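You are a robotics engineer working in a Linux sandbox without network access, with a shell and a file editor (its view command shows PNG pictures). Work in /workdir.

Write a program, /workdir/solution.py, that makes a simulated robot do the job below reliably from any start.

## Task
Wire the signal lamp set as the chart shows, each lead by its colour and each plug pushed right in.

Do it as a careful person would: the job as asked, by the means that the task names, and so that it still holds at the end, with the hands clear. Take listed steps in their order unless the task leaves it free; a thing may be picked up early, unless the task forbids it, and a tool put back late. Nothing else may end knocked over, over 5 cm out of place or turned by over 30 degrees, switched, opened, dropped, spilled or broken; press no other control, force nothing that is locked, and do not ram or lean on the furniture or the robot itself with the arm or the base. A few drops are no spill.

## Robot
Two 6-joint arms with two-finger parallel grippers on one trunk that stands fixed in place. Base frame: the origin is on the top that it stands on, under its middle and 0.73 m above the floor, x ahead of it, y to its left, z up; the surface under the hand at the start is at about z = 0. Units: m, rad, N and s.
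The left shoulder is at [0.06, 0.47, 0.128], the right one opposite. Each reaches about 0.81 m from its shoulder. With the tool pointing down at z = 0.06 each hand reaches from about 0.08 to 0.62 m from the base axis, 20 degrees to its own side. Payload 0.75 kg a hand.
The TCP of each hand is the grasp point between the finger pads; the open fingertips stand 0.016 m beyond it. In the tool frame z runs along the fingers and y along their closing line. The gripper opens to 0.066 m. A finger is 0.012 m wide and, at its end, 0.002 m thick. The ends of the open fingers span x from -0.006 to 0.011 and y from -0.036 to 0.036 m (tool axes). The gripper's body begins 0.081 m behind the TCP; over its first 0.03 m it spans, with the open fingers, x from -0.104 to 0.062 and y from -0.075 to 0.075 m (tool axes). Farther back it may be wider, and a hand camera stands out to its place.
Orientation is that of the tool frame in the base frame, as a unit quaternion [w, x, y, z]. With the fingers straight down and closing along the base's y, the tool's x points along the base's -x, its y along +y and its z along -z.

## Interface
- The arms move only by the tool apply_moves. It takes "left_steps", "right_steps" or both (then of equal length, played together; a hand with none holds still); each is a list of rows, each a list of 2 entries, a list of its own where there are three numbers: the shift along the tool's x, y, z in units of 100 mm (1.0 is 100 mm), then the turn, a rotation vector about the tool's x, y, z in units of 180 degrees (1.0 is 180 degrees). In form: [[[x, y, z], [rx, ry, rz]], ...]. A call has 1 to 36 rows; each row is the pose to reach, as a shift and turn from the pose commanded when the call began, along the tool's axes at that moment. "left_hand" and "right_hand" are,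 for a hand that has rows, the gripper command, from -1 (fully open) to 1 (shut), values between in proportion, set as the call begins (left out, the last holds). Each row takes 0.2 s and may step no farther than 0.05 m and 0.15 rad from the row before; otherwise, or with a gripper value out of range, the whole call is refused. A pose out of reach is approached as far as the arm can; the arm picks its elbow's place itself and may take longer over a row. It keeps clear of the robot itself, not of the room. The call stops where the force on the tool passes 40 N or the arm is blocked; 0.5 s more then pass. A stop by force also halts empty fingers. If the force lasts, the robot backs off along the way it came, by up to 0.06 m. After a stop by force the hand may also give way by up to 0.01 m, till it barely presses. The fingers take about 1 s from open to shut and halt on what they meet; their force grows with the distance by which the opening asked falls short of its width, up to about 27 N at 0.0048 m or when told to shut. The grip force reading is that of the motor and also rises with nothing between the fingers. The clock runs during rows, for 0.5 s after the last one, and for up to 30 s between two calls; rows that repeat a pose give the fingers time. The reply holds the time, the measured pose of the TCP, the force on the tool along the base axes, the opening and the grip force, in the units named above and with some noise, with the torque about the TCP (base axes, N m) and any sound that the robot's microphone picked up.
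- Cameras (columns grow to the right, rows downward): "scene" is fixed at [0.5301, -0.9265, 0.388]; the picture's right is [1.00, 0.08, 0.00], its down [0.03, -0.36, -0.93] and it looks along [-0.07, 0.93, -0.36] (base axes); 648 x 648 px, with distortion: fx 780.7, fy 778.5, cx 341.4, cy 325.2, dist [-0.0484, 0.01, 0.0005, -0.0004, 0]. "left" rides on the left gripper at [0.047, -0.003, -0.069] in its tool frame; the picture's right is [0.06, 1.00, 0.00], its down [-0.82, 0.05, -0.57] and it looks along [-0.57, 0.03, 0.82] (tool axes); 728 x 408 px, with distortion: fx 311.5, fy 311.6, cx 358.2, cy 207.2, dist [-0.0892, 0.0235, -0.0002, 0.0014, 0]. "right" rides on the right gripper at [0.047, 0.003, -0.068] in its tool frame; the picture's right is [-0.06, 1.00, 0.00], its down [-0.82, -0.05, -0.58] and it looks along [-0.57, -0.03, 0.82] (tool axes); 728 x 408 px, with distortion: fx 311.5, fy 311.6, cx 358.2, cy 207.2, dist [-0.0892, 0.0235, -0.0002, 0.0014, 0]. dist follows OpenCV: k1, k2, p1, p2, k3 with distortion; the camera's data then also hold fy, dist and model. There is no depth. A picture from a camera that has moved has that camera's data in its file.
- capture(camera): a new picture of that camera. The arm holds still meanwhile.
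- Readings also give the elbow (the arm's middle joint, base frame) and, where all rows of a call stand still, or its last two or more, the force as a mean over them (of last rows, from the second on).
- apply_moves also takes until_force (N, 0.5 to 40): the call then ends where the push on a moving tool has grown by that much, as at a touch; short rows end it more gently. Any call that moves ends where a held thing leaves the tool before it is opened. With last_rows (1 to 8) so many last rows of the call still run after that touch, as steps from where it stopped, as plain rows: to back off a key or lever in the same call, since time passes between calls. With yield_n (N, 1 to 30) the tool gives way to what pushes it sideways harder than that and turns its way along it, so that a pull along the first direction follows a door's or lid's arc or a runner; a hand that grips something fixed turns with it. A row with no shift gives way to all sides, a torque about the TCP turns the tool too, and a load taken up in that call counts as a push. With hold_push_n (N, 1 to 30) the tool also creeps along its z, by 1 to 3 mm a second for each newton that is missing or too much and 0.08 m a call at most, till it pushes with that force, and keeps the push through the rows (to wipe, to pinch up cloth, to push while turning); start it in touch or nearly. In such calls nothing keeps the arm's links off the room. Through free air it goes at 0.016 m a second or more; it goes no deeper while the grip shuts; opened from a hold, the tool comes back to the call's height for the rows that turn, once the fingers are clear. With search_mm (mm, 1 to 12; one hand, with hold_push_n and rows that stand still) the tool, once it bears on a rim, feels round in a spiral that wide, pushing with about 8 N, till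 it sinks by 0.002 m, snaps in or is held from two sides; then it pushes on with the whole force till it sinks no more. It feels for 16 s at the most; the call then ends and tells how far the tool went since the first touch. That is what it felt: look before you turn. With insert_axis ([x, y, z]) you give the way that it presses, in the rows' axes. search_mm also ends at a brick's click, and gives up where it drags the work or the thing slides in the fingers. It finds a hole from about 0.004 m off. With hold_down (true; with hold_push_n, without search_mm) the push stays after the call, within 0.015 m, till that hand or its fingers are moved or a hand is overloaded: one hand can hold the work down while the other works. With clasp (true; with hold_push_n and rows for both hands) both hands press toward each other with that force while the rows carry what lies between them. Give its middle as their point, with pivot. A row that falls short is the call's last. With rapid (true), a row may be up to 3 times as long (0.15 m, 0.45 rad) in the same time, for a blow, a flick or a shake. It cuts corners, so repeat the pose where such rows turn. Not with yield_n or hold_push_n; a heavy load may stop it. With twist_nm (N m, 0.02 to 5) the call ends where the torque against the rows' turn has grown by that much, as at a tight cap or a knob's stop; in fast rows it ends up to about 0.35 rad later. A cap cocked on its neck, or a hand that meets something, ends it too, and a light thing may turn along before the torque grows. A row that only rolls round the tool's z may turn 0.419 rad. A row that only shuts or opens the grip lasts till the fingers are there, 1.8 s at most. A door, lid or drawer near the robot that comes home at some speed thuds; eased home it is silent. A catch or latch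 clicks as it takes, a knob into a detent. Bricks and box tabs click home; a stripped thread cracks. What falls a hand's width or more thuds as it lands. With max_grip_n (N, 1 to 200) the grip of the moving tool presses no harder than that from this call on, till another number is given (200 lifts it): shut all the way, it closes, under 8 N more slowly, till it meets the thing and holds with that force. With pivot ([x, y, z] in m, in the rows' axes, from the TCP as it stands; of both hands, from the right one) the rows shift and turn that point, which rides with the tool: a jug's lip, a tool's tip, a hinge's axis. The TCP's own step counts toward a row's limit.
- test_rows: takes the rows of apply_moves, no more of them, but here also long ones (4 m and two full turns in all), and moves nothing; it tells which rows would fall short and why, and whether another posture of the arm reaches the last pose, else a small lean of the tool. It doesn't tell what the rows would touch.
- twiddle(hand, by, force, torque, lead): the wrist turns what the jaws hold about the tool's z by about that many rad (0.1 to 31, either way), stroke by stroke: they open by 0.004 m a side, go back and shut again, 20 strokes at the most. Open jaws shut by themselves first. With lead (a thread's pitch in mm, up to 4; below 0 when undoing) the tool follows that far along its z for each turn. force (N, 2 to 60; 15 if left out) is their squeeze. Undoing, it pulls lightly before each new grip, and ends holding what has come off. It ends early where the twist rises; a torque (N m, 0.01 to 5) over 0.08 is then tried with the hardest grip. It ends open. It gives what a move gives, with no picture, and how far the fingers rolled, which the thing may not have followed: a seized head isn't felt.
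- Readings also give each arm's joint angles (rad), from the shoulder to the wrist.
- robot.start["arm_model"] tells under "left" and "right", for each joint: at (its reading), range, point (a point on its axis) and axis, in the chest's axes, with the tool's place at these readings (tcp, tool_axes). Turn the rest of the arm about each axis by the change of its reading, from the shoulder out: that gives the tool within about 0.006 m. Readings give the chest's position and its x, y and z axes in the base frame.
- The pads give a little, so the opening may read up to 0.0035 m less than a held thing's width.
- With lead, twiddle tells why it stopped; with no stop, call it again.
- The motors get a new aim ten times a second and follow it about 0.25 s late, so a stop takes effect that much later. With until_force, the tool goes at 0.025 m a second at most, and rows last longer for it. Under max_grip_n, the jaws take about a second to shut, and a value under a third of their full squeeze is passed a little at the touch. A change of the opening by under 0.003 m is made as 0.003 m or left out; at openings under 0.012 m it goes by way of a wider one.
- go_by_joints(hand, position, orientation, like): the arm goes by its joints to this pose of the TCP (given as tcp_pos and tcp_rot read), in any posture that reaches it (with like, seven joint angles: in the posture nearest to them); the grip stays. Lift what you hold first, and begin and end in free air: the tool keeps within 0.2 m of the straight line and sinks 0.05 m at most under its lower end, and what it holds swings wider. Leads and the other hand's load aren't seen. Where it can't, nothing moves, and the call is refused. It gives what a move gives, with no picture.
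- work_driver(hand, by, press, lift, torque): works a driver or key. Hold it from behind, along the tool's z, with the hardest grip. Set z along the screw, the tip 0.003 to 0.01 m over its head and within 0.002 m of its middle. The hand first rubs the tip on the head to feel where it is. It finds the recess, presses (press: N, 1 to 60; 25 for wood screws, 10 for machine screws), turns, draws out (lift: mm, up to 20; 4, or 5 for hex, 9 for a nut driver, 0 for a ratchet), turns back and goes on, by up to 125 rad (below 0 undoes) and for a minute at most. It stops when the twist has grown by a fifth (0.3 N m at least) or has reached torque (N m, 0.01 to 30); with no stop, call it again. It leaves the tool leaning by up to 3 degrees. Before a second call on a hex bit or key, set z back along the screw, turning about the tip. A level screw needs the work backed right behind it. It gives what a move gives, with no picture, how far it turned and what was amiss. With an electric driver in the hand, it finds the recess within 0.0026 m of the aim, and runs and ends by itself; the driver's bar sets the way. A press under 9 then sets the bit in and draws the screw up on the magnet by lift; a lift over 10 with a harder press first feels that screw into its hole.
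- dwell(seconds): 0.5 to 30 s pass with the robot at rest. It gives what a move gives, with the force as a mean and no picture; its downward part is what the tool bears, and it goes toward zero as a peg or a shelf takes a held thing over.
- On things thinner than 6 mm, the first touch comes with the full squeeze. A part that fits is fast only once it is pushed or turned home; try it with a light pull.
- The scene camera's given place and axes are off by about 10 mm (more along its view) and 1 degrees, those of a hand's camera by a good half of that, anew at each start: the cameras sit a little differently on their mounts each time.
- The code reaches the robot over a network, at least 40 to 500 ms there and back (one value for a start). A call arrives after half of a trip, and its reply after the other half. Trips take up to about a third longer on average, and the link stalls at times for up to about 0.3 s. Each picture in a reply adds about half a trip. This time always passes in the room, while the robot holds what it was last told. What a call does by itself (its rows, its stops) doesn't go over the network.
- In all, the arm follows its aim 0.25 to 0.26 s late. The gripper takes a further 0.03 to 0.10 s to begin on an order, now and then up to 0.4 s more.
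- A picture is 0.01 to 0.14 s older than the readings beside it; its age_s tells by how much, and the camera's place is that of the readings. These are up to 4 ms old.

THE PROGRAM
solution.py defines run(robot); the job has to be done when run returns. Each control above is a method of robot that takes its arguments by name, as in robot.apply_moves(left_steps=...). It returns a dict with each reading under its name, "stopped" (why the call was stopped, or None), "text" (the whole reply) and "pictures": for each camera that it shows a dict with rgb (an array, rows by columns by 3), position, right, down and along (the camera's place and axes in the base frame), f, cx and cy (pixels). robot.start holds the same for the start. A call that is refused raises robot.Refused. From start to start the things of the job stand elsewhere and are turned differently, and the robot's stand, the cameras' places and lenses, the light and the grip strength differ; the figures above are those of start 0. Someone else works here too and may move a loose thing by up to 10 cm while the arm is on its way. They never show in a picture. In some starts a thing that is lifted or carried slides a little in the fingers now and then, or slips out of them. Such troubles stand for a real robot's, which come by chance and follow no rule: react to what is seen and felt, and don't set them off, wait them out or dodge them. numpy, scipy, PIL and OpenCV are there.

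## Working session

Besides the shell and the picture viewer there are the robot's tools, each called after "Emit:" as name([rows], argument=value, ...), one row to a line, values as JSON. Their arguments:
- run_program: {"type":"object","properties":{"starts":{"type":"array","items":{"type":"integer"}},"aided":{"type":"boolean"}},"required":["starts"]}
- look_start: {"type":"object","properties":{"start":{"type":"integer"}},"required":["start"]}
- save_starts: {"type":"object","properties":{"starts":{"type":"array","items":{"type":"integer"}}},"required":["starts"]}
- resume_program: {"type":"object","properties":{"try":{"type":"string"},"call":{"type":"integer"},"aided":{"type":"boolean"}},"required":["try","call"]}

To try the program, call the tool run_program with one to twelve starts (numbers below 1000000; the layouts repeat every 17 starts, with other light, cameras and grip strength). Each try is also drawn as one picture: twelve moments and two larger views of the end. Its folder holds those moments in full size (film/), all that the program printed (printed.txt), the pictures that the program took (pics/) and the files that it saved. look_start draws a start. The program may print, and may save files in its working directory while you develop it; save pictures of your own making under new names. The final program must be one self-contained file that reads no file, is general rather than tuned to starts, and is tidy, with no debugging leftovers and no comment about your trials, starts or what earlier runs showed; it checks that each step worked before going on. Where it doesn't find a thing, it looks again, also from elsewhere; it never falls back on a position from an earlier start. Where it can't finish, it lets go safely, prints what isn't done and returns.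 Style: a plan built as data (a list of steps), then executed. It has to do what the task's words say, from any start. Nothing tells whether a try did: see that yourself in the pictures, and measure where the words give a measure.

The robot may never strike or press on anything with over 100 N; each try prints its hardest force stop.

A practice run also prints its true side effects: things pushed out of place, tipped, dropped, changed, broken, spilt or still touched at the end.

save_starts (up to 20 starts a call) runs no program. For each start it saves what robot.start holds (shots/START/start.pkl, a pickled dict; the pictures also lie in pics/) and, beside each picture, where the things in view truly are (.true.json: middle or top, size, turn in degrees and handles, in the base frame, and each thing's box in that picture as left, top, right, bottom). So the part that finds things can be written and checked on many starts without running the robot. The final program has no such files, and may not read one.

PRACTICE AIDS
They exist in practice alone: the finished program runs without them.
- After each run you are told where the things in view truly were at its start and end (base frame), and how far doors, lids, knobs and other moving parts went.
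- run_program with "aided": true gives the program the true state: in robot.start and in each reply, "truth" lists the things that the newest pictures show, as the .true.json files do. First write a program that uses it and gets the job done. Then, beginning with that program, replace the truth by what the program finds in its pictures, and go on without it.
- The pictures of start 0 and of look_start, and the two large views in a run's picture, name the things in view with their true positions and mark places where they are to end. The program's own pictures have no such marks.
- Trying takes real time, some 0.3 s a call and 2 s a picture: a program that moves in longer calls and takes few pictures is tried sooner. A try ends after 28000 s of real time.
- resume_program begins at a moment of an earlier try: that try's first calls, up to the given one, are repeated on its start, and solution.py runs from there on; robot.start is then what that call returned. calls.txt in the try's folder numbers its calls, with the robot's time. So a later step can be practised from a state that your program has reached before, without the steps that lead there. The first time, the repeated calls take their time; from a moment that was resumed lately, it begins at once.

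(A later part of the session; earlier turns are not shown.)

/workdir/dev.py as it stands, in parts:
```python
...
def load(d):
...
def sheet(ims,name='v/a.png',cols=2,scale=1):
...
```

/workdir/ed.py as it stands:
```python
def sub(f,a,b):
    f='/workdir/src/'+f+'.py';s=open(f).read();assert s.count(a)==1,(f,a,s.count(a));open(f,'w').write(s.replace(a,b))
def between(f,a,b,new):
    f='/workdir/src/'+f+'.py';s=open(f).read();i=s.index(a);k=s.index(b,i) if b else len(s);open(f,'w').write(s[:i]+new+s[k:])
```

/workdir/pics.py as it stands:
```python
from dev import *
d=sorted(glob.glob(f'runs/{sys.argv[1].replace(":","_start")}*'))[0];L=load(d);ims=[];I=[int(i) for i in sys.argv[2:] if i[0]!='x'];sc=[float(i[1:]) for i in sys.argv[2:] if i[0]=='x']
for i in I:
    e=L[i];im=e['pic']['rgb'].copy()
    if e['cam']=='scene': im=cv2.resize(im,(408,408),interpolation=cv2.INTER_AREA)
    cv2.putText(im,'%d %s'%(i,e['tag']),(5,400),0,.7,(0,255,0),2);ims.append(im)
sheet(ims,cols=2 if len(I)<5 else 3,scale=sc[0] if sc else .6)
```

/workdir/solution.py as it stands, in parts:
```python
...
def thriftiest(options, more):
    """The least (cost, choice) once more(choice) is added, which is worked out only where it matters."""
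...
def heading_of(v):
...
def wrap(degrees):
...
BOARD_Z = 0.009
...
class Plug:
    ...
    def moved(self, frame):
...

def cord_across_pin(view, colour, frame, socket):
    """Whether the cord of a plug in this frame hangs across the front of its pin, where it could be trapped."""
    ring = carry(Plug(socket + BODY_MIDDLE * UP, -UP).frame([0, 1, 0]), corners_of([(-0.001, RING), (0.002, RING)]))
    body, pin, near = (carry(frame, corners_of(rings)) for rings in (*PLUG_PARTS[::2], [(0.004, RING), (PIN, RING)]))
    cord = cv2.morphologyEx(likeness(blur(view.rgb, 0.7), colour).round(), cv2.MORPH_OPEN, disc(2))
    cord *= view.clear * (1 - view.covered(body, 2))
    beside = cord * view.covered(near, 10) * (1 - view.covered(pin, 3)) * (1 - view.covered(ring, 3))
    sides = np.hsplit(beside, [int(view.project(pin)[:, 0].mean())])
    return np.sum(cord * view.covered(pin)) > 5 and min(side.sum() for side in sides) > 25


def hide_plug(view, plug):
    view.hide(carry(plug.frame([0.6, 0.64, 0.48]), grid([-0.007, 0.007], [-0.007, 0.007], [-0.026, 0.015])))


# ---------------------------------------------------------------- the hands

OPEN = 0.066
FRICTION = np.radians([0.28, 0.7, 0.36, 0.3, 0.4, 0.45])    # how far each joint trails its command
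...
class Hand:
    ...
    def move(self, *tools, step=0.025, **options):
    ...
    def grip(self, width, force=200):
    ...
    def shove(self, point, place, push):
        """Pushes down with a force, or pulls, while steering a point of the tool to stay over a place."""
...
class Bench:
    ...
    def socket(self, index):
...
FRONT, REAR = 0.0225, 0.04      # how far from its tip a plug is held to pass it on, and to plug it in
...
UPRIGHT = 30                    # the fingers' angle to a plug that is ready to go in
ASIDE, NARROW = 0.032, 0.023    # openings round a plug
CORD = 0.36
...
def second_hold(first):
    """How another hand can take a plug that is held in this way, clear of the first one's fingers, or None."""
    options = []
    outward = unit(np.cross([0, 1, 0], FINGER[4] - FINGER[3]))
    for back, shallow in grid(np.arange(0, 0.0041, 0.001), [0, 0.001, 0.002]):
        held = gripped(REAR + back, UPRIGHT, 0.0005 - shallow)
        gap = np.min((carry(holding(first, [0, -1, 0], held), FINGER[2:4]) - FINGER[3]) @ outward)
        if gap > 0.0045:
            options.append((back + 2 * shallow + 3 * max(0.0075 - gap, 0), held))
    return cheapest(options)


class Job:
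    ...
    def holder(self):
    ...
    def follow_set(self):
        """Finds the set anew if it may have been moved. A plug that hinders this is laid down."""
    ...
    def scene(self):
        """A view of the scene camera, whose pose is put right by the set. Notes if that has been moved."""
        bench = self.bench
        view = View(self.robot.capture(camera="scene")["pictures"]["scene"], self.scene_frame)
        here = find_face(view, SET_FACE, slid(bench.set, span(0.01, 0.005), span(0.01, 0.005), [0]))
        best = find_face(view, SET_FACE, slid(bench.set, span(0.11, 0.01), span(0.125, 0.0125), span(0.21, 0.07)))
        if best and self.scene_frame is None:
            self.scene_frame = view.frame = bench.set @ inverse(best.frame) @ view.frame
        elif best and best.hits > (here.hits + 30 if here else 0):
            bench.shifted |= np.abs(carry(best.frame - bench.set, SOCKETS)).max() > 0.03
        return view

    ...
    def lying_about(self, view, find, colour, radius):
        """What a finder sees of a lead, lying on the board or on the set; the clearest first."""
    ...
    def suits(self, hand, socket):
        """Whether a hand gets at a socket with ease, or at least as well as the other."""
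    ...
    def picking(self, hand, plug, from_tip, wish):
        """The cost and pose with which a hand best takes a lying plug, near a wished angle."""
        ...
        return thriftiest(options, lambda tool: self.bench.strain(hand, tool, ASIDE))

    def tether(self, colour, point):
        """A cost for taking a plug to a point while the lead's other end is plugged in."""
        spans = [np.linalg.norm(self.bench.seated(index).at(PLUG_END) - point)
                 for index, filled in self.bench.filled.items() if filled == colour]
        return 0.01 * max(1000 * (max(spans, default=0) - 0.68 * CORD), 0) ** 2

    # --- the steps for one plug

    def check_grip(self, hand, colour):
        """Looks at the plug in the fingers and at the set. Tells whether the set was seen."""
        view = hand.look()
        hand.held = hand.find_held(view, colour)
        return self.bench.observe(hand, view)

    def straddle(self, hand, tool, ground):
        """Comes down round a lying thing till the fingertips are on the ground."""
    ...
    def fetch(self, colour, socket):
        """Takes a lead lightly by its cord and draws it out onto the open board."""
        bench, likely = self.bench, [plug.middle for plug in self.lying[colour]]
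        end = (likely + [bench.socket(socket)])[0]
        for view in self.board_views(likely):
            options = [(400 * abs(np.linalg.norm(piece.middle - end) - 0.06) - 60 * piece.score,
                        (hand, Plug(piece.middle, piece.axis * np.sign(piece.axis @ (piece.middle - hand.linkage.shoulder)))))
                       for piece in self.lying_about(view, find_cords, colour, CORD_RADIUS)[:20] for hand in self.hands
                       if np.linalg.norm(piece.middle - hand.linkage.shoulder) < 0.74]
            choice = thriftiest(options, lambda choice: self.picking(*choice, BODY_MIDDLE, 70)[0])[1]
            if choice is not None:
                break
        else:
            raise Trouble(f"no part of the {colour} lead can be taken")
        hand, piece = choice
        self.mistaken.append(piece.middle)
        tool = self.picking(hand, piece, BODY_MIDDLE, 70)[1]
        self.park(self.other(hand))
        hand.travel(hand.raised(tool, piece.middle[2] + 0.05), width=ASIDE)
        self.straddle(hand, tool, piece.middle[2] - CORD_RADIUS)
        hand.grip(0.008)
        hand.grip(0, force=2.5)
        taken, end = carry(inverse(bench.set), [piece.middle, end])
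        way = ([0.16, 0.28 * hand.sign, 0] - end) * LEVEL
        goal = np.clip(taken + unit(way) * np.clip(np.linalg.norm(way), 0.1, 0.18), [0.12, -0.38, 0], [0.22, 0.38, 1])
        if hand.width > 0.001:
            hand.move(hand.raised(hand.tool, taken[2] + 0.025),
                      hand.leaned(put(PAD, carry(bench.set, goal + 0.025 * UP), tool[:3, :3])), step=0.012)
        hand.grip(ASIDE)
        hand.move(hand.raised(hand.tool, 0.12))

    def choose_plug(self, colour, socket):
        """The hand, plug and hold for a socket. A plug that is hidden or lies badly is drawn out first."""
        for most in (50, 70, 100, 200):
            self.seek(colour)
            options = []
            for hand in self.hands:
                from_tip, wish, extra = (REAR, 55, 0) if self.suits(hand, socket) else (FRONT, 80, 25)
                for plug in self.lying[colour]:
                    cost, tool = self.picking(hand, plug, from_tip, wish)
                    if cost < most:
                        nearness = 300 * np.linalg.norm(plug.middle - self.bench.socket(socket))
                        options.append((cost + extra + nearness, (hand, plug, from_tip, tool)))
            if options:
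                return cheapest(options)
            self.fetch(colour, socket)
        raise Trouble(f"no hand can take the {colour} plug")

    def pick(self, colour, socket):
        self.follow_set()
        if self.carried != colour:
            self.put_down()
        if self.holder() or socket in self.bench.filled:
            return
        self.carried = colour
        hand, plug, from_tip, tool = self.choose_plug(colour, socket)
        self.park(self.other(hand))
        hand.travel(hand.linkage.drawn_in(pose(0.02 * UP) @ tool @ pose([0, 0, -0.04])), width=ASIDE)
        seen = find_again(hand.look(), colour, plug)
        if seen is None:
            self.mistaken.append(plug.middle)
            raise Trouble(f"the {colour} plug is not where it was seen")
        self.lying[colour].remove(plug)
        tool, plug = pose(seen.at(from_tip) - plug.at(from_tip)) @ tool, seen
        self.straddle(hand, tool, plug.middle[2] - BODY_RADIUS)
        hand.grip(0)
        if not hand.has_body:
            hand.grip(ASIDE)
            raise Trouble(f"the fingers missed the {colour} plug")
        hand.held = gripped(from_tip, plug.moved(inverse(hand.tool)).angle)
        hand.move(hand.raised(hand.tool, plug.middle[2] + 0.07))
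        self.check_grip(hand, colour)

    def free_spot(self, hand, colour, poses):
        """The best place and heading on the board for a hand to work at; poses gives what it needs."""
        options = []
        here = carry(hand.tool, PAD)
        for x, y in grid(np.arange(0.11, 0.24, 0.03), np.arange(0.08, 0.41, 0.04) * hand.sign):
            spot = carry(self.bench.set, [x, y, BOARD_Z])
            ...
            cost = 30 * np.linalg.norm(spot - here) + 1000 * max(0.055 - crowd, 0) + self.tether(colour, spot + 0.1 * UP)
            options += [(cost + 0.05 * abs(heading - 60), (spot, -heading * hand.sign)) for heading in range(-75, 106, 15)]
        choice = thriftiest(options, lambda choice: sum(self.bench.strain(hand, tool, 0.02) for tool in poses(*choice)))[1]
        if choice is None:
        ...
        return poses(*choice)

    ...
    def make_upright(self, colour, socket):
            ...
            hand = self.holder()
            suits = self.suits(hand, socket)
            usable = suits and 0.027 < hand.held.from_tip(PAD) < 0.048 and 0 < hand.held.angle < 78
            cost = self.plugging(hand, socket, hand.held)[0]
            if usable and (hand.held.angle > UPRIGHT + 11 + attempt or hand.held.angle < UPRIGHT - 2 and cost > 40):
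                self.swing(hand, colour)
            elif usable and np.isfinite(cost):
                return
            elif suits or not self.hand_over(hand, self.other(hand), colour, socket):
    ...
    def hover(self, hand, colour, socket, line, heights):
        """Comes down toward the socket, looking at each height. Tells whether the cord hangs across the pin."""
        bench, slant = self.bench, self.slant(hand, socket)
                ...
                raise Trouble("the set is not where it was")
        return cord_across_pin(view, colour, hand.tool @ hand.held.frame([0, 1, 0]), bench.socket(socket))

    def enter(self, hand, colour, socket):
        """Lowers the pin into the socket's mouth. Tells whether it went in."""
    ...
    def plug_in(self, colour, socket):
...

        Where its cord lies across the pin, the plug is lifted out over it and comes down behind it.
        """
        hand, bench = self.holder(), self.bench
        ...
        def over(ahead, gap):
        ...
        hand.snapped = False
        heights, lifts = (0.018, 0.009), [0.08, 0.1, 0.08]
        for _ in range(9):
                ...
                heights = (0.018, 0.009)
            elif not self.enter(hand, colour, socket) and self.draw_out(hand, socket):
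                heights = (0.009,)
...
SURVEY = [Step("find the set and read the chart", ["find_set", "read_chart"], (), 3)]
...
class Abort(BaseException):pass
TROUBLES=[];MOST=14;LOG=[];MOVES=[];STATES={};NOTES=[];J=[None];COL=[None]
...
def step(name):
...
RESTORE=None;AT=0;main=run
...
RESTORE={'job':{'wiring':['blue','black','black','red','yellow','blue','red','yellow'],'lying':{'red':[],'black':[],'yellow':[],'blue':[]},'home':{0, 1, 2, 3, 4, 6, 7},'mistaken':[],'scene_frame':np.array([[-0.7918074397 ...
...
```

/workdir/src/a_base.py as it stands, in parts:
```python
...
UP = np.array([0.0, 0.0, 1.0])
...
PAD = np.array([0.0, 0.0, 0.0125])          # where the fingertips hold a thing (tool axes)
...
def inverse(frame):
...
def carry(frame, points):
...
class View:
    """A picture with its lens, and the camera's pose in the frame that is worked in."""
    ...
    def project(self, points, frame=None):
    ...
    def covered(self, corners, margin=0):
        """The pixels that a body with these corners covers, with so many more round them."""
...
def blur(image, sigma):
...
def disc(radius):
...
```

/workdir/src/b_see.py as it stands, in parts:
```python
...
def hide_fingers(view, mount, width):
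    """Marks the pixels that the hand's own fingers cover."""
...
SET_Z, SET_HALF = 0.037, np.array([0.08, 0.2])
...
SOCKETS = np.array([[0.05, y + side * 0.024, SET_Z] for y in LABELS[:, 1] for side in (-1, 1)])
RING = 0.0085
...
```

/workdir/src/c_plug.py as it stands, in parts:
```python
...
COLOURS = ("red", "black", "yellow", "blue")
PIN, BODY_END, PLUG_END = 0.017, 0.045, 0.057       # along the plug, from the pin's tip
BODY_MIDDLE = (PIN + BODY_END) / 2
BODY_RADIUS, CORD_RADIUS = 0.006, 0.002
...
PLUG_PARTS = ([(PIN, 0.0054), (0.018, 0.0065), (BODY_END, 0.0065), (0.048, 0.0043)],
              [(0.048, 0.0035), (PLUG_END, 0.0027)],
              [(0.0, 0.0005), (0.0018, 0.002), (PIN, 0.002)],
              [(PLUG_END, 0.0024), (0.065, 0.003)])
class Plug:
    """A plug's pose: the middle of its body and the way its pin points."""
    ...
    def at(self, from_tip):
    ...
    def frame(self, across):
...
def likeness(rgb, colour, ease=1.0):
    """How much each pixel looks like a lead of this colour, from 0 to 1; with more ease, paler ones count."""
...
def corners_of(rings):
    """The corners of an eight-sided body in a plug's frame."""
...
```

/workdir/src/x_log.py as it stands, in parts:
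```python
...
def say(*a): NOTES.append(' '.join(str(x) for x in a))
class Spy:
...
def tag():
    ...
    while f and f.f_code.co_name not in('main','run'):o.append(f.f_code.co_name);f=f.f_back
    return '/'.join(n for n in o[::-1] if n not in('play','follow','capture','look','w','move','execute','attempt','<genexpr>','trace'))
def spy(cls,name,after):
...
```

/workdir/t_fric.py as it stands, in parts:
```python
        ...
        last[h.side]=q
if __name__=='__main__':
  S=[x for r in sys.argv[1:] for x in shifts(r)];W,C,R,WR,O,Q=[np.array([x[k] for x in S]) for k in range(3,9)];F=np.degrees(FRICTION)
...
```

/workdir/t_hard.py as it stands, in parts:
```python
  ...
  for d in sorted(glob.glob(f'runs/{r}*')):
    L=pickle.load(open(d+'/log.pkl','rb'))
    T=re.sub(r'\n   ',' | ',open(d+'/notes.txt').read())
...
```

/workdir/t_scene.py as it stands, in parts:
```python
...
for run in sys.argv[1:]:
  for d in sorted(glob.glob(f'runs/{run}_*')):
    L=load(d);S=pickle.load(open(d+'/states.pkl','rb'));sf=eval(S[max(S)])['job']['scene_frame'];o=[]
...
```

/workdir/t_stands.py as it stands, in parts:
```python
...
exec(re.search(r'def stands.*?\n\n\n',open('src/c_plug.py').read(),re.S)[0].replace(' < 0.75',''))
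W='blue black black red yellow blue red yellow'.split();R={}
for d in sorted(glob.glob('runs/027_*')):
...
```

View /workdir/v/a.png

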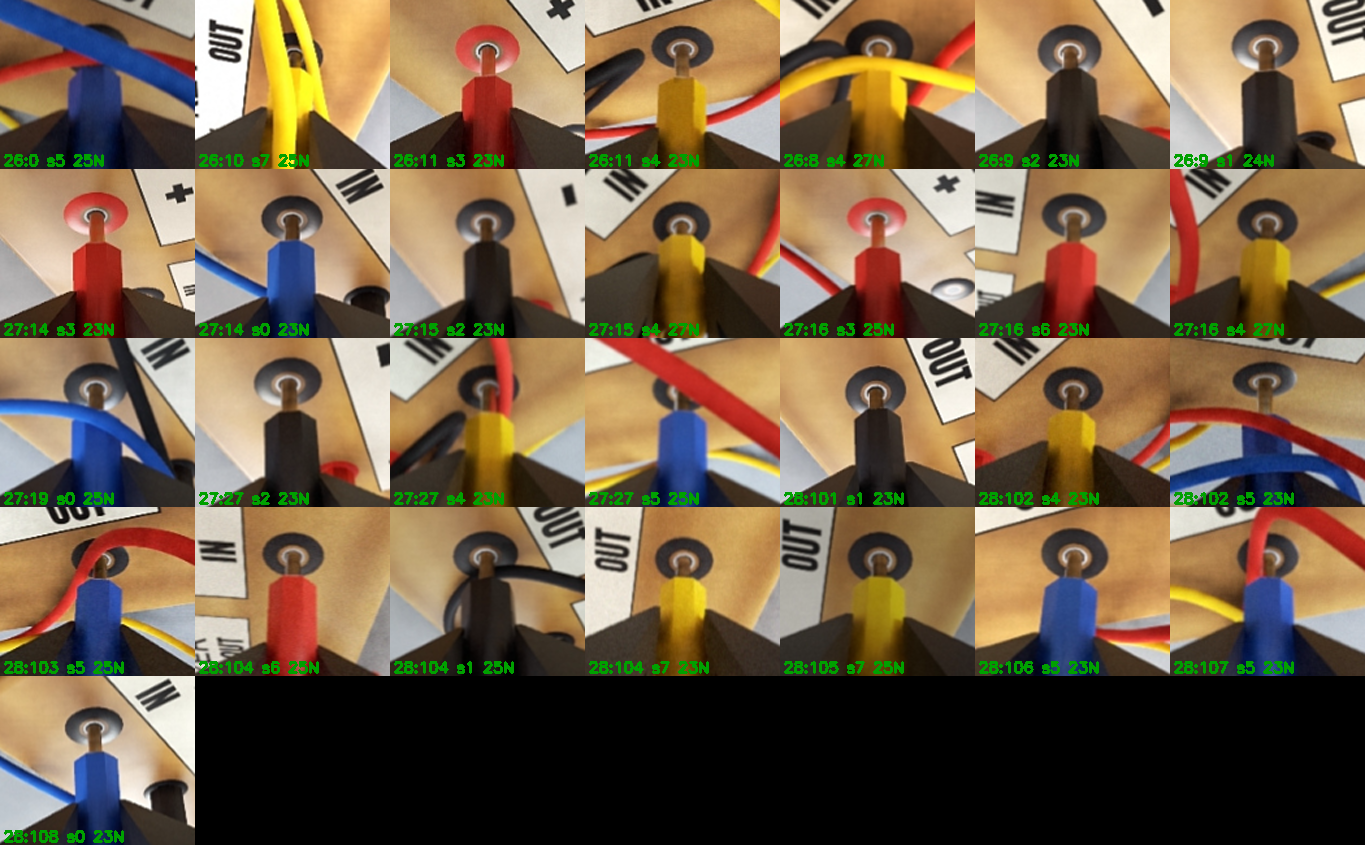

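```bash
cd /workdir; cat > t_cord.py <<'E'
# usage: t_cord.py RUN.. : last hover picture and entry picture of each try (cached)
from dev import *
import os,re
COL='blue black black red yellow blue red yellow'.split()
def mouths(run):
    f=f'v/tries{run}.pkl'
    if not os.path.exists(f):
        o=[]
        for d in sorted(glob.glob(f'runs/{run}_*')):
            L=pickle.load(open(d+'/log.pkl','rb'))
            for i,e in enumerate(L):
                if e['tag'].endswith(('enter','hover')):
                    k=np.argmin(np.linalg.norm(carry(e['set'],SOCKETS)-carry(e['tool'],PAD),axis=1))
                    h=carry(e['tool'],Plug(*e['held']).at(0))[2]-SET_Z
                    o.append(('%s:%s s%d p%d'%(run[1:],d.split('start')[1],k,i),k,e,h))
        pickle.dump(o,open(f,'wb'))
    o=pickle.load(open(f,'rb'))
    for x in o:x[2]['pic']['rgb']=cv2.imdecode(x[2]['pic']['rgb'],1)
    return o
def view(e):
    v=View(e['pic'],e['tool']@e['mount']);hide_fingers(v,e['mount'],e['width']);return v
def tile(name,k,e,col=(0,160,0)):
    v=view(e);c=v.project(carry(e['tool'],Plug(*e['held']).at(.012)))
    im=cv2.getRectSubPix(e['pic']['rgb'],(150,130),tuple(map(float,c)));cv2.putText(im,name,(1,126),0,.42,(0,0,0),3);cv2.putText(im,name,(1,126),0,.42,col,1);return im
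if __name__=='__main__':
  ims=[];n=0
  for run in sys.argv[1:]:
    M=mouths(run)
    for i,(name,k,e,h) in enumerate(M):
        if not e['tag'].endswith('enter'):continue
        n+=1;v=view(e);fr=e['tool']@Plug(*e['held']).frame([0,1,0])
        body,pin=(carry(fr,corners_of(r)) for r in PLUG_PARTS[::2])
        p=carry(e['set'],SOCKETS[k]);ring=carry(Plug(p + BODY_MIDDLE * UP, -UP).frame([0, 1, 0]), corners_of([(-0.001, RING), (0.002, RING)]))
        near=v.covered(pin,28)*(1-v.covered(body,3))*(1-v.covered(pin,2))*v.clear
        s=[(cv2.morphologyEx(likeness(blur(v.rgb,.7),c).round(),cv2.MORPH_OPEN,disc(2))*near*(1-v.covered(ring,3)*(c=='black' or k==3))).sum() for c in COLOURS]
        if max(s)>120:ims+=[tile(*M[i-1][:3],(255,255,0)),tile(name,k,e,(0,255,0))]
  print(n,len(ims)//2);sheet(ims,cols=10)
E
python t_cord.py 028 030
```

```text
91 25
```

View /workdir/v/a.png

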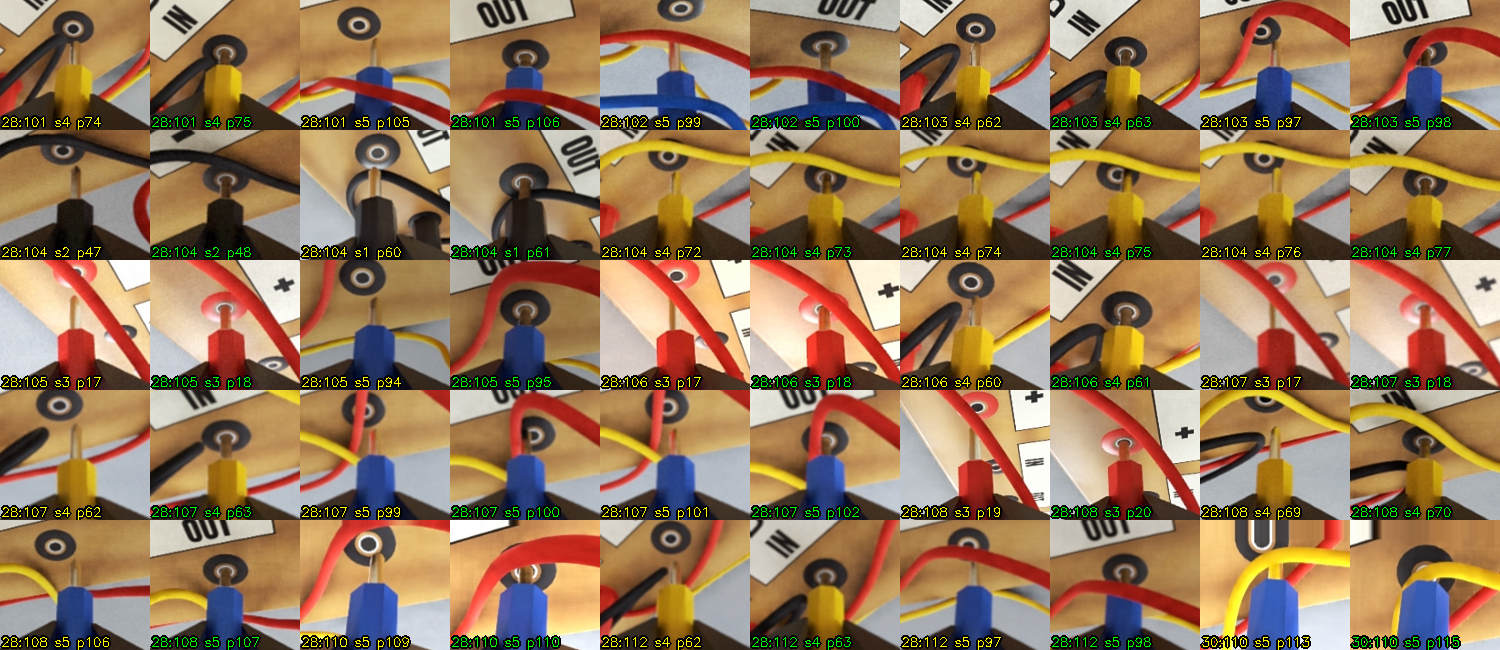

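```bash
cd /workdir && cat > t_cord2.py <<'E'
from t_cord import *
ims=[];R=[]
for run in sys.argv[1:]:
    M=mouths(run)
    for i,(name,k,e,h) in enumerate(M):
        if not e['tag'].endswith('hover') or not M[i-1][2]['tag'].endswith('hover') and not M[i+1][2]['tag'].endswith('enter') or h>.017:continue
        v=view(e);frame=e['tool']@Plug(*e['held']).frame([0,1,0]);socket=carry(e['set'],SOCKETS[k])
        ring = carry(Plug(socket + BODY_MIDDLE * UP, -UP).frame([0, 1, 0]), corners_of([(-0.001, RING), (0.002, RING)]))
        body, pin, near = (carry(frame, corners_of(rings)) for rings in (*PLUG_PARTS[::2], [(0.004, RING), (PIN, RING)]))
        for c in COLOURS:
            cord = cv2.morphologyEx(likeness(blur(v.rgb, 0.7), c).round(), cv2.MORPH_OPEN, disc(2))
            if c==COL[k]:cord *= 1 - v.covered(body, 2)
            cord*=v.clear
            beside = cord * v.covered(near, 10) * (1 - v.covered(pin, 3)) * (1 - v.covered(ring, 3))
            x=int(v.project(pin)[:, 0].mean())
            th=cv2.distanceTransform(cord.astype('u1'),cv2.DIST_L2,5)*beside
            r=CORD_RADIUS*v.focal[0]/carry(inverse(v.frame),pin)[:,2].mean()
            sides=[s.sum() for s in np.hsplit(beside,[x])];t=[s.max()/r for s in np.hsplit(th,[x])]
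            on=np.sum(cord * v.covered(pin))
            if min(sides)>25 and (on>5 or np.sum(cord*v.covered(pin,4))>10):
                im=tile(name,k,e,(255,255,0));s='%s %d %.2f %.2f'%(c[:3],on,*t)
                cv2.putText(im,s,(1,12),0,.42,(0,0,0),3);cv2.putText(im,s,(1,12),0,.42,(0,255,0),1);R.append((c==COL[k],np.mean(t),len(R),im))
print(len(R));sheet([r[3] for r in sorted(R)],cols=10)
E
python t_cord2.py 028 030
```

```text
16
```

View /workdir/v/a.png

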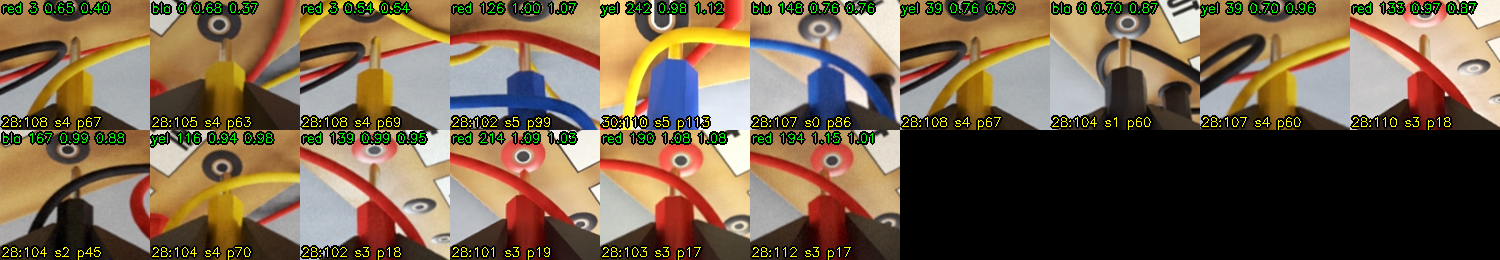

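```bash
cd /workdir && cat > /tmp/e.py <<'E'
import sys;sys.path.insert(0,'/workdir')
from ed import *
between('c_plug','def cord_across_pin(','def hide_plug(','''def cord_across_pin(view, colour, frame, socket):
    """Whether a cord of a colour crosses the pin of a plug in this frame, where it could be trapped.

    A cord that looks much thinner than the pin lies well beyond it.
    """
    ring = carry(Plug(socket + BODY_MIDDLE * UP, -UP).frame([0, 1, 0]), corners_of([(-0.001, RING), (0.002, RING)]))
    body, pin, near = (carry(frame, corners_of(rings)) for rings in (*PLUG_PARTS[::2], [(0.004, RING), (PIN, RING)]))
    cord = cv2.morphologyEx(likeness(blur(view.rgb, 0.7), colour).round(), cv2.MORPH_OPEN, disc(2))
    cord *= view.clear * (1 - view.covered(body, 2))
    pixel = carry(inverse(view.frame), pin)[:, 2].mean() / view.focal[0]
    radii = pixel * cv2.distanceTransform(cord.astype(np.uint8), cv2.DIST_L2, 5)
    beside = radii * view.covered(near, 10) * (1 - view.covered(pin, 3)) * (1 - view.covered(ring, 3))
    sides = np.hsplit(beside, [int(view.project(pin)[:, 0].mean())])
    return (np.sum(cord * view.covered(pin, 4)) > 10 and min(map(np.count_nonzero, sides)) > 25
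            and beside.max() > 0.72 * CORD_RADIUS)


''')
sub('f_job','''looking at each height. Tells whether the cord hangs across the pin."""''','''looking at each height. Gives the colours of cords across the pin."""''')
sub('f_job','''        return cord_across_pin(view, colour, hand.tool @ hand.held.frame([0, 1, 0]), bench.socket(socket))
''','''        frame = hand.tool @ hand.held.frame([0, 1, 0])
        return [each for each in {colour, *bench.filled.values()} if cord_across_pin(view, each, frame, bench.socket(socket))]
''')
sub('f_job','''        Where its cord lies across the pin, the plug is lifted out over it and comes down behind it.
''','''        Where its own cord crosses the pin, the plug is lifted out over it and comes down behind it.
        Another cord is pushed back with the pin, which is then lifted out of its bight.
''')
between('f_job','''        heights, lifts = (0.018, 0.009)''','''            elif not self.enter(''','''        heights, lifts = (0.018, 0.009), [0.08, 0.1, 0.08, 0.06]
        for _ in range(10):
            cords = self.hover(hand, colour, socket, line, heights)
            if cords and lifts:
                lift, heights = lifts.pop(0), (0.018, 0.009)
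                way = ([(0, lift), (-0.02, lift), (-0.02, 0.025)] if colour in cords
                       else [(-0.018, 0.012), (-0.012, lift / 2), (0, lift / 2)])
                hand.move(*(over(*stop) for stop in way), step=0.015)
''')
# the scene camera decides while a plug is held
sub('f_job','''        elif best and best.hits > (here.hits + 30 if here else 0):
            bench.shifted |= np.abs(carry(best.frame - bench.set, SOCKETS)).max() > 0.03
''','''        elif best:
            far = np.abs(carry(best.frame - bench.set, SOCKETS)).max() > 0.03
            bench.shifted = far and best.hits > (here.hits + 30 if here else 0) or bench.shifted and not self.holder()
''')
sub('f_job','''        """A view of the scene camera, whose pose is put right by the set. Notes if that has been moved."""
''','''        """A view of the scene camera, whose pose is put right by the set.

        Notes if the set has been moved far. While a plug is held, a lesser shift is left to the hand's close looks.
        """
''')
sub('f_job','''    def pick(self, colour, socket):
        self.follow_set()
''','''    def pick(self, colour, socket):
''')
# far side of a plugged-in lead
sub('f_job','''    # --- the steps for one plug
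''','''    def stretch(self, hand, colour):
        """A cost for working a lead's loose plug over to a hand's own side of the board."""
        return self.tether(colour, carry(self.bench.set, [0.16, 0.2 * hand.sign, BOARD_Z]))

    # --- the steps for one plug
''')
between('f_job','''            options = [(400 * abs(''','''            choice = thriftiest(options, lambda choice: self.picking''','''            options = []
            for piece in self.lying_about(view, find_cords, colour, CORD_RADIUS)[:20]:
                for hand in self.hands:
                    outward = piece.middle - hand.linkage.shoulder
                    cost = 400 * abs(np.linalg.norm(piece.middle - end) - 0.06) - 60 * piece.score + self.stretch(hand, colour)
                    if np.linalg.norm(outward) < 0.74:
                        options.append((cost, (hand, Plug(piece.middle, piece.axis * np.sign(piece.axis @ outward)))))
''')
sub('f_job','''        hand.grip(0.008)
''','''        hand.grip(0.008)
        hand.shove(PAD, carry(tool, PAD), 4)
''')
between('f_job','''                from_tip, wish, extra = (REAR''','''                    if cost < most:''','''                suits = self.suits(hand, socket)
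                from_tip, wish, extra = (REAR, 55, 0) if suits else (FRONT, 80, 25)
                for plug in self.lying[colour]:
                    cost, tool = self.picking(hand, plug, from_tip, wish)
                    if cost < most and suits and plug.moved(inverse(tool)).angle > STEEPEST:
                        cost += self.stretch(hand, colour)
''')
sub('f_job','''and 0 < hand.held.angle < 78''','''and 0 < hand.held.angle < STEEPEST''')
sub('f_job','''ASIDE, NARROW =''','''STEEPEST = 78                   # the most from which it can be swung there; else it is laid down and taken anew
ASIDE, NARROW =''')
sub('f_job','''            options += [(cost + 0.05 * abs(heading - 60), (spot, -heading * hand.sign)) for heading in range(-75, 106, 15)]
''','''            options += [(cost + 0.05 * abs(heading - 60) + 0.01 * min(heading, 0) ** 2, (spot, -heading * hand.sign))
                        for heading in range(-75, 106, 15)]
''')
E
python /tmp/e.py; cat > /tmp/h.py <<'E'
import sys;sys.path.insert(0,'/workdir')
from dev import *
import collections
C=collections.Counter()
for d in sorted(glob.glob('runs/028_*')):
    for e in pickle.load(open(d+'/log.pkl','rb')):
        if e['tag'].endswith('swing'):
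            s=1 if e['cam']=='left' else -1
            C[int(round(-s*wrap(heading_of(e['tool'][:3,1])-90)/15)*15)]+=1
print(sorted(C.items()))
E
python /tmp/h.py
cat > src/x_main.py <<'E'
_ex=execute;UNTIL=None
def execute(job,step):
    if RESTORE and job.wiring and (step in SURVEY or step.arguments and step.arguments[1] in job.home):return True
    r=_ex(job,step)
    if UNTIL in job.home:TROUBLES.extend([0]*MOST);raise Abort('done')
    return r
E
grep -n "== .* plug_in black 1" runs/028_start104/notes.txt; grep -n "== .* plug_in blue 5" runs/028_start102/notes.txt
python build.py 030:110 900; echo "UNTIL=5" >> solution.py
```

```text
[(60, 43)]
382:== 221 plug_in black 1
720:== 409 plug_in blue 5
```

Emit:
resume_program(try="030_start110", call=900)

```text
start 110: the program ran to its end; ended at 1964 s after 79 calls; force stops 1, the hardest at 40 N; side effects: none; picture: runs/031_start110/film.png
truly, at the start (base frame, m): red lead middle [0.374, -0.273, 0.012]; red plug middle [0.481, -0.324, 0.015], turned 78.0 degrees; red plug middle [0.493, -0.269, 0.015], turned 78.0 degrees; yellow lead middle [0.527, 0.349, 0.012]; yellow plug middle [0.634, 0.298, 0.015], turned 78.0 degrees; yellow plug middle [0.646, 0.352, 0.015], turned 78.0 degrees; blue lead middle [0.376, -0.385, 0.012]; blue plug middle [0.482, -0.437, 0.015], turned 78.0 degrees; blue plug middle [0.494, -0.382, 0.015], turned 78.0 degrees; black lead middle [0.48, 0.247, 0.012]; black plug middle [0.587, 0.195, 0.015], turned 78.0 degrees; black plug middle [0.598, 0.25, 0.015], turned 78.0 degrees; wiring chart middle [0.178, 0.059, 0.133], turned 79.0 degrees; signal lamp set middle [0.421, -0.012, 0.049], turned 78.0 degrees; signal project board middle [0.504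, -0.03, 0.005], turned 78.0 degrees
truly, at the end (base frame, m): red lead middle [0.475, 0.012, 0.065]; red plug middle [0.494, 0.099, 0.049], turned -141.0 degrees; red plug middle [0.464, -0.046, 0.049], turned -23.0 degrees; yellow lead middle [0.515, 0.047, 0.051]; yellow plug middle [0.475, 0.003, 0.049], turned -154.0 degrees; yellow plug middle [0.504, 0.146, 0.049], turned 16.0 degrees; blue lead middle [0.512, -0.069, 0.07]; blue plug middle [0.484, 0.05, 0.049], turned 57.0 degrees; blue plug middle [0.435, -0.189, 0.049], turned -28.0 degrees; black lead middle [0.441, -0.07, 0.078]; black plug middle [0.455, -0.093, 0.049], turned 156.0 degrees; black plug middle [0.445, -0.142, 0.049], turned 134.0 degrees
904 Trying to put a blue plug into BUZZER OUT: the plug slipped from the fingers
                                               ^^^^^^^^^^^^^^^^^^^
<run_path>.Abort: done

home {0, 1, 2, 3, 4, 5, 6, 7} filled 8 pics 24
```

```bash
cd /workdir && python notes.py 031:110 | grep -v "shove\|settle" | cut -c1-200; grep "^904" runs/031_start110/notes.txt; python pics.py 031:110 2 3 4 5 6 7 8 9 10 x0.6
```

```text
901 PIC 0 left __init__/__init__
902 PIC 1 right __init__/__init__
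== 902 pick blue 5
== 902 make_upright blue 5
== 902 plug_in blue 5
903 PIC 2 scene plug_in/scene
904 l plug_in/bring 23 [448 -81 111] F-6,11,-1 w 0.0 25 the left upper arm leant on something up to 11 N
!! the plug slipped from the fingers
== 904 recover
905 l recover/grip 1 [449 -81 111] F-5,8,-1 w 24 0
906 l work_through/recover 6 [318 -160 128] F-3,7,-2 w 24 0 the left upper arm leant on something up to 4 N
907 r work_through/recover 3 [465 -133 130] F-5,-3,-0 w 0.0 0
== 907 pick blue 5
908 PIC 3 scene seek/scene
909 r park/travel 21 [418 -423 209] F5,1,2 w 0.0 0 the left upper arm leant on something up to 4 N
910 l overlook/travel 18 [388 158 242] F5,-6,3 w 24 0
911 PIC 4 left follow_set/overlook | face 126/2 [-1. 0.1 1.2] | blue [134 -18 16] h122 s0.82
912 l park/travel 15 [427 417 219] F4,-1,2 w 24 0
913 r board_views/travel 18 [498 -104 182] F-6,-4,-0 w 66 0
914 PIC 5 right seek/board_views | face 85/10 [-0.2 0.9 -2.3] | blue [137 -7 14] h122 s0.85 | pick right 0.0225 q [32. 22. 34. 36. 60. 70.] lean 24
915 r pick/travel 27 [548 -71 63] F-2,-1,1 w 32 0
916 PIC 6 right work_through/pick
917 r pick/straddle 6 [543 -42 33] F-8,-6,1 w 32 0
919 r pick/straddle 4 [543 -42 20] F7,4,2 w 23 0
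921 r pick/grip 1 [541 -44 18] F5,4,3 w 11 33
922 r work_through/pick 5 [542 -46 78] F-1,-0,-3 w 11 34
923 PIC 7  | held 21.1@65 d-0.5 s0.94 | grip False tilt 95 tip [110.1 8.9 83.4]
== 923 make_upright blue 5
924 r hand_over/bring 36 [574 -9 97] F9,6,-1 w 11 34
925 r hand_over/bring 1 [574 -9 97] F8,6,-2 w 11 33
926 PIC 8  | held 21.4@66 d-0.7 s0.91 | face 28/4 [-0.9 1.6 1.7] | grip True tilt 33 tip [170.5 32. 85.4]
927 l make_upright/hand_over 28 [548 21 125] F-8,6,-1 w 45 0
928 PIC 9 left make_upright/hand_over
929 l make_upright/hand_over 5 [558 -3 118] F-6,5,-0 w 45 0
931 l hand_over/grip 1 [562 -11 115] F1,-2,1 w 11 33
932 r let_go/grip 1 [575 -11 97] F-2,-0,-0 w 40 0
933 r make_upright/hand_over 7 [534 -79 161] F6,6,-2 w 40 0
934 r park/travel 26 [0.41 -432 220] F5,1,2 w 40 0
935 PIC 10  | held 41.5@49 d3.9 s0.98 | grip False tilt 29 tip [169.7 47.2 85.1]
936 l swing/travel 12 [561 31 70] F2,-1,1 w 11 33
937 l make_upright/swing 6 [560 33 45] F-1,1,3 w 11 33
938 l swing/bear_down 8 [560 32 45] F-5,3,5 w 11 12
939 l swing/bear_down 6 [563 32 47] F-6,4,6 w 11 11
940 l swing/bear_down 6 [566 33 48] F-5,4,9 w 11 11
941 PIC 11 left make_upright/swing | held 39.3@32 d3.9 s1.00
942 l swing/bear_down 6 [567 33 49] F-5,6,6 w 11 11
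943 l swing/grip 1 [567 33 49] F-7,6,5 w 11 33
944 l make_upright/swing 4 [565 36 80] F-10,7,-1 w 11 33
945 PIC 12  | held 38.8@30 d4.0 s1.00 | grip False tilt 4 tip [135.6 80.1 43.7]
== 945 plug_in blue 5
946 PIC 13 scene plug_in/scene
947 l plug_in/bring 14 [559 22 97] F10,-10,2 w 11 33
948 l plug_in/hover 11 [482 50 108] F7,-6,-1 w 11 33
949 PIC 14 left plug_in/hover | held 38.8@30 d4.0 s1.00
950 PIC 15 scene hover/scene
951 l plug_in/hover 4 [480 44 97] F-4,4,1 w 11 34
952 PIC 16 left plug_in/hover | held 38.8@30 d4.0 s1.00 | face 30/4 [-0.9 1.9 2.] | corded ['red'] tilt 1
953 l work_through/plug_in 7 [479 44 121] F-5,7,-1
954 l plug_in/hover 4 [484 47 109] F6,-7,-0 w 11 33
955 PIC 17 left plug_in/hover | held 38.8@30 d4.0 s1.00
956 PIC 18 scene hover/scene
957 l plug_in/hover 4 [480 46 98] F1,-0,2
958 PIC 19 left plug_in/hover | held 38.8@30 d4.0 s1.00 | face 28/5 [-0.4 0.1 0.3] | corded ['red'] tilt 1
959 l work_through/plug_in 8 [478 43 133] F-6,5,-1 w 11 33
960 l plug_in/hover 5 [484 47 111] F1,-2,2 w 11 33
961 PIC 20 left plug_in/hover | held 38.8@30 d4.0 s1.00
962 PIC 21 scene hover/scene
963 l plug_in/hover 4 [480 45 94] F-1,2,0 w 11 33
964 PIC 22 left plug_in/hover | held 38.8@30 d4.0 s1.00 | face 32/4 [0.1 -0.1 0.1] | corded [] tilt 1
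965 l enter/shift 7 [481 43 93] F-3,6,-0 w 11 33 | off [0.3 0.4 0.6]
970 PIC 23 left plug_in/enter | held 38.8@30 d4.0 s1.00 | face 34/4 [0. -0. -0.1] | entered True
976 l press_in/let_up 3 [480 0.04 70] F-0,0,-1 w 11 33
977 l let_go/grip 1 [480 42 0.07] F-2,1,-1 w 20 0
978 l plug_in/leave 5 [456 58 124] F3,-4,-1 w 20 0
979 l park/travel 20 [425 418 220] F5,-2,2 w 20 0
904 l work_through/plug_in/bring 23 [0.4481, -0.0806, 0.1107] F [-6.2, 10.7, -1.1] w 0.0 25 the left upper arm leant on something, up to 11 N
```

View /workdir/v/a.png

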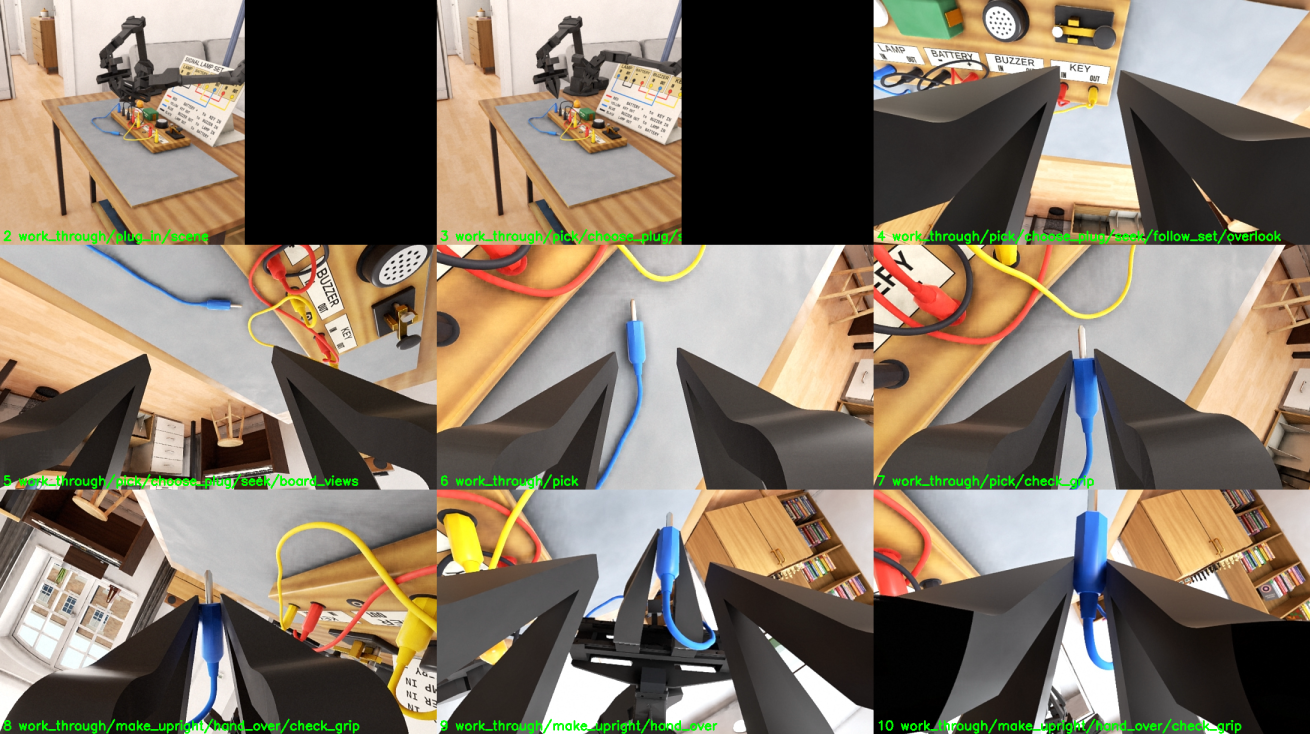

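```bash
cd /workdir; python build.py 028:104 221; echo "UNTIL=1" >> solution.py
```

```text
(no output)
```

Emit:
resume_program(try="028_start104", call=221)

```text
start 104: the program ran to its end; ended at 513 s after 28 calls; force stops 0; side effects: none; picture: runs/032_start104/film.png
truly, at the start (base frame, m): red lead middle [0.436, -0.154, 0.012]; red plug middle [0.554, -0.168, 0.015], turned 97.0 degrees; red plug middle [0.547, -0.113, 0.015], turned 96.0 degrees; yellow lead middle [0.384, 0.485, 0.012]; yellow plug middle [0.501, 0.47, 0.015], turned 96.0 degrees; yellow plug middle [0.495, 0.525, 0.015], turned 96.0 degrees; blue lead middle [0.473, -0.26, 0.012]; blue plug middle [0.591, -0.275, 0.015], turned 96.0 degrees; blue plug middle [0.585, -0.219, 0.015], turned 96.0 degrees; black lead middle [0.372, 0.373, 0.012]; black plug middle [0.489, 0.358, 0.015], turned 96.0 degrees; black plug middle [0.483, 0.413, 0.015], turned 96.0 degrees; wiring chart middle [0.156, 0.149, 0.133], turned 92.0 degrees; signal lamp set middle [0.398, 0.109, 0.049], turned 96.0 degrees; signal project board middle [0.482, 0.118, 0.005], turned 96.0 degrees
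truly, at the end (base frame, m): red lead middle [0.463, 0.154, 0.053]; red plug middle [0.434, 0.237, 0.049], turned -37.0 degrees; red plug middle [0.45, 0.09, 0.049], turned 40.0 degrees; yellow lead middle [0.384, 0.485, 0.012]; yellow plug middle [0.501, 0.47, 0.015], turned 96.0 degrees; yellow plug middle [0.495, 0.525, 0.015], turned 96.0 degrees; blue lead middle [0.473, -0.26, 0.012]; blue plug middle [0.591, -0.275, 0.015], turned 96.0 degrees; blue plug middle [0.585, -0.219, 0.015], turned 96.0 degrees; black lead middle [0.459, 0.013, 0.063]; black plug middle [0.456, 0.042, 0.049], turned -119.0 degrees; black plug middle [0.462, -0.008, 0.049], turned -13.0 degrees; signal lamp set middle [0.398, 0.109, 0.049], turned 96.0 degrees; signal project board middle [0.482, 0.118, 0.005], turned 96.0 degrees; wiring chart middle [0.156, 0.149, 0.133], turned 92.0 degrees
                                               ^^^^^^^^^^^^^^^^^^^
<run_path>.Abort: done

home {1, 2, 3, 6} filled 4 pics 8
```

```bash
cd /workdir && python notes.py 032:104 | grep -v "settle" | cut -c1-200;python zoom.py 032:104 1 2 -20
```

```text
222 PIC 0 left __init__/__init__
223 PIC 1 right __init__/__init__
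== 223 pick black 1
== 223 make_upright black 1
== 223 plug_in black 1
224 PIC 2 scene plug_in/scene
225 r plug_in/bring 18 [534 4 103] F0,-0,-1 w 12 33
226 r plug_in/hover 10 [458 -15 101] F6,5,-1 w 12 33
227 PIC 3 right plug_in/hover | held 38.7@32 d0.4 s0.93 | face 57/16 [1.1 -0.1 2.2]
228 r plug_in/hover 3 [457 -13 97] F1,1,1 w 12 33
229 PIC 4 right plug_in/hover | held 38.7@32 d0.4 s0.93 | face 57/14 [-0.1 -0.4 0.2] | corded ['black'] tilt 0
230 r work_through/plug_in 13 [435 -9 114] F1,0,2 w 12 33
231 r plug_in/hover 5 [457 -18 105] F-4,-4,-0 w 12 34
232 PIC 5 right plug_in/hover | held 37.7@31 d1.7 s0.80 | face 58/15 [-0.2 0.6 -0.6]
233 r plug_in/hover 4 [461 -8 97] F-2,-1,-0 w 12 33
234 PIC 6 right plug_in/hover | held 37.9@31 d1.4 s0.91 | face 56/14 [0.1 0. -0.1] | corded [] tilt 1
235 r enter/shift 7 [456 -7 90] F0,-0,1 w 12 33 | off [-1. 0.3 -1.]
237 r enter/shove 3 [456 -6 84] F-4,-3,2 w 12 33 | 2N [-1.2 -0.9 -0.7]
238 r enter/shove 3 [457 -6 82] F-4,-2,2 w 12 33 | 2N [-0. -0.5 -3.2]
239 r enter/shove 3 [457 -6 80] F-1,-1,4 w 12 33 | 4N [-0.5 -0.4 -4.6]
240 PIC 7 right plug_in/enter | held 37.7@28 d2.1 s0.78 | face 42/9 [-0.3 0.3 0.4] | entered True
241 r press_in/shove 3 [457 -7 77] F1,1,5 w 11 33 | 7N [0. -1. 29.2]
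242 r press_in/shove 3 [457 -7 73] F-1,-1,9 w 11 33 | 9N [0.3 -1.2 25.3]
243 r press_in/shove 3 [458 -6 71] F-2,-3,13 w 11 33 | 11N [0.6 -1. 23.1]
244 r press_in/shove 3 [457 -6 68] F-1,-1,16 w 11 34 heard: snap | 13N [0.5 -0.8 20.5]
245 r press_in/shove 3 [457 -6 68] F-1,-2,20 w 11 33 | 18N [0.5 -0.7 20.5]
246 r press_in/let_up 3 [458 -6 68] F-2,-2,-4 w 11 33
247 r let_go/grip 1 [458 -6 69] F4,4,-0 w 20 0
248 r plug_in/leave 5 [451 -37 119] F5,6,0 w 20 0
249 r park/travel 22 [417 -421 219] F5,1,1 w 20 0
```

View /workdir/v/a.png

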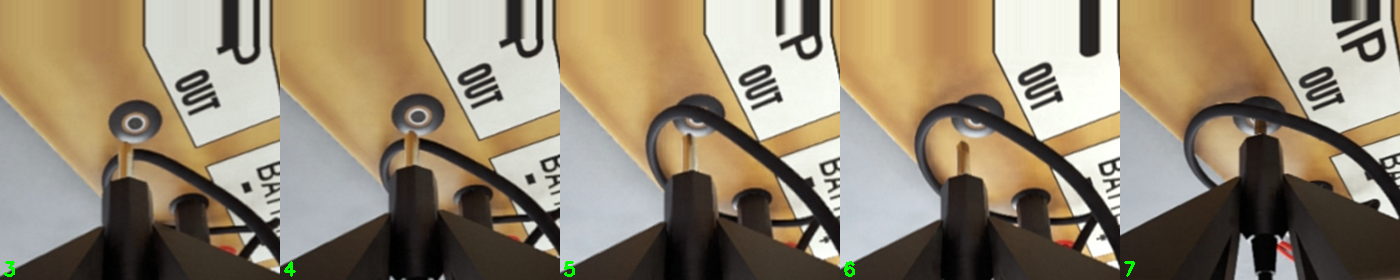

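```bash
cd /workdir && cat >> src/x_main.py <<'E'
DROP=0;RNG=[None];DROPS=[]
_am=Spy.apply_moves
def apply_moves(s,**k):
    r=_am(s,**k);side='left' if 'left_steps' in k else 'right';h=J[0].hands[side=='right'];t=MOVES[-1]['tag']
    if RNG[0] is None:RNG[0]=np.random.default_rng(int(1e4*s.start['left_tcp_pos'][0])+int(s.start['pictures']['scene']['f']*100))
    if h.held and r[side+'_grip_width']>.009 and not r['stopped'] and len(DROPS)<4 and not any(w in t for w in('shove','grip','bear','let_up','lay_down')) and RNG[0].random()<DROP:
        DROPS.append(t);say('!! DROP',t);print('DROP',t.split('/')[-3:-1],end=' ');z=[[[0,0,0],[0,0,0]]]
        _am(s,**{side+'_steps':z,side+'_hand':0.4});r=_am(s,**{side+'_steps':z,side+'_hand':1})
    return r
Spy.apply_moves=apply_moves
E
sed -i "s/'<genexpr>','trace')/'<genexpr>','trace','apply_moves')/" src/x_log.py; sed -i "s/t.split('\/')\[-3:-1\]/t.split('\/')[-2:]/" src/x_main.py
python build.py; echo "DROP=0.06;MOST=24" >> solution.py
```

```text
(no output)
```

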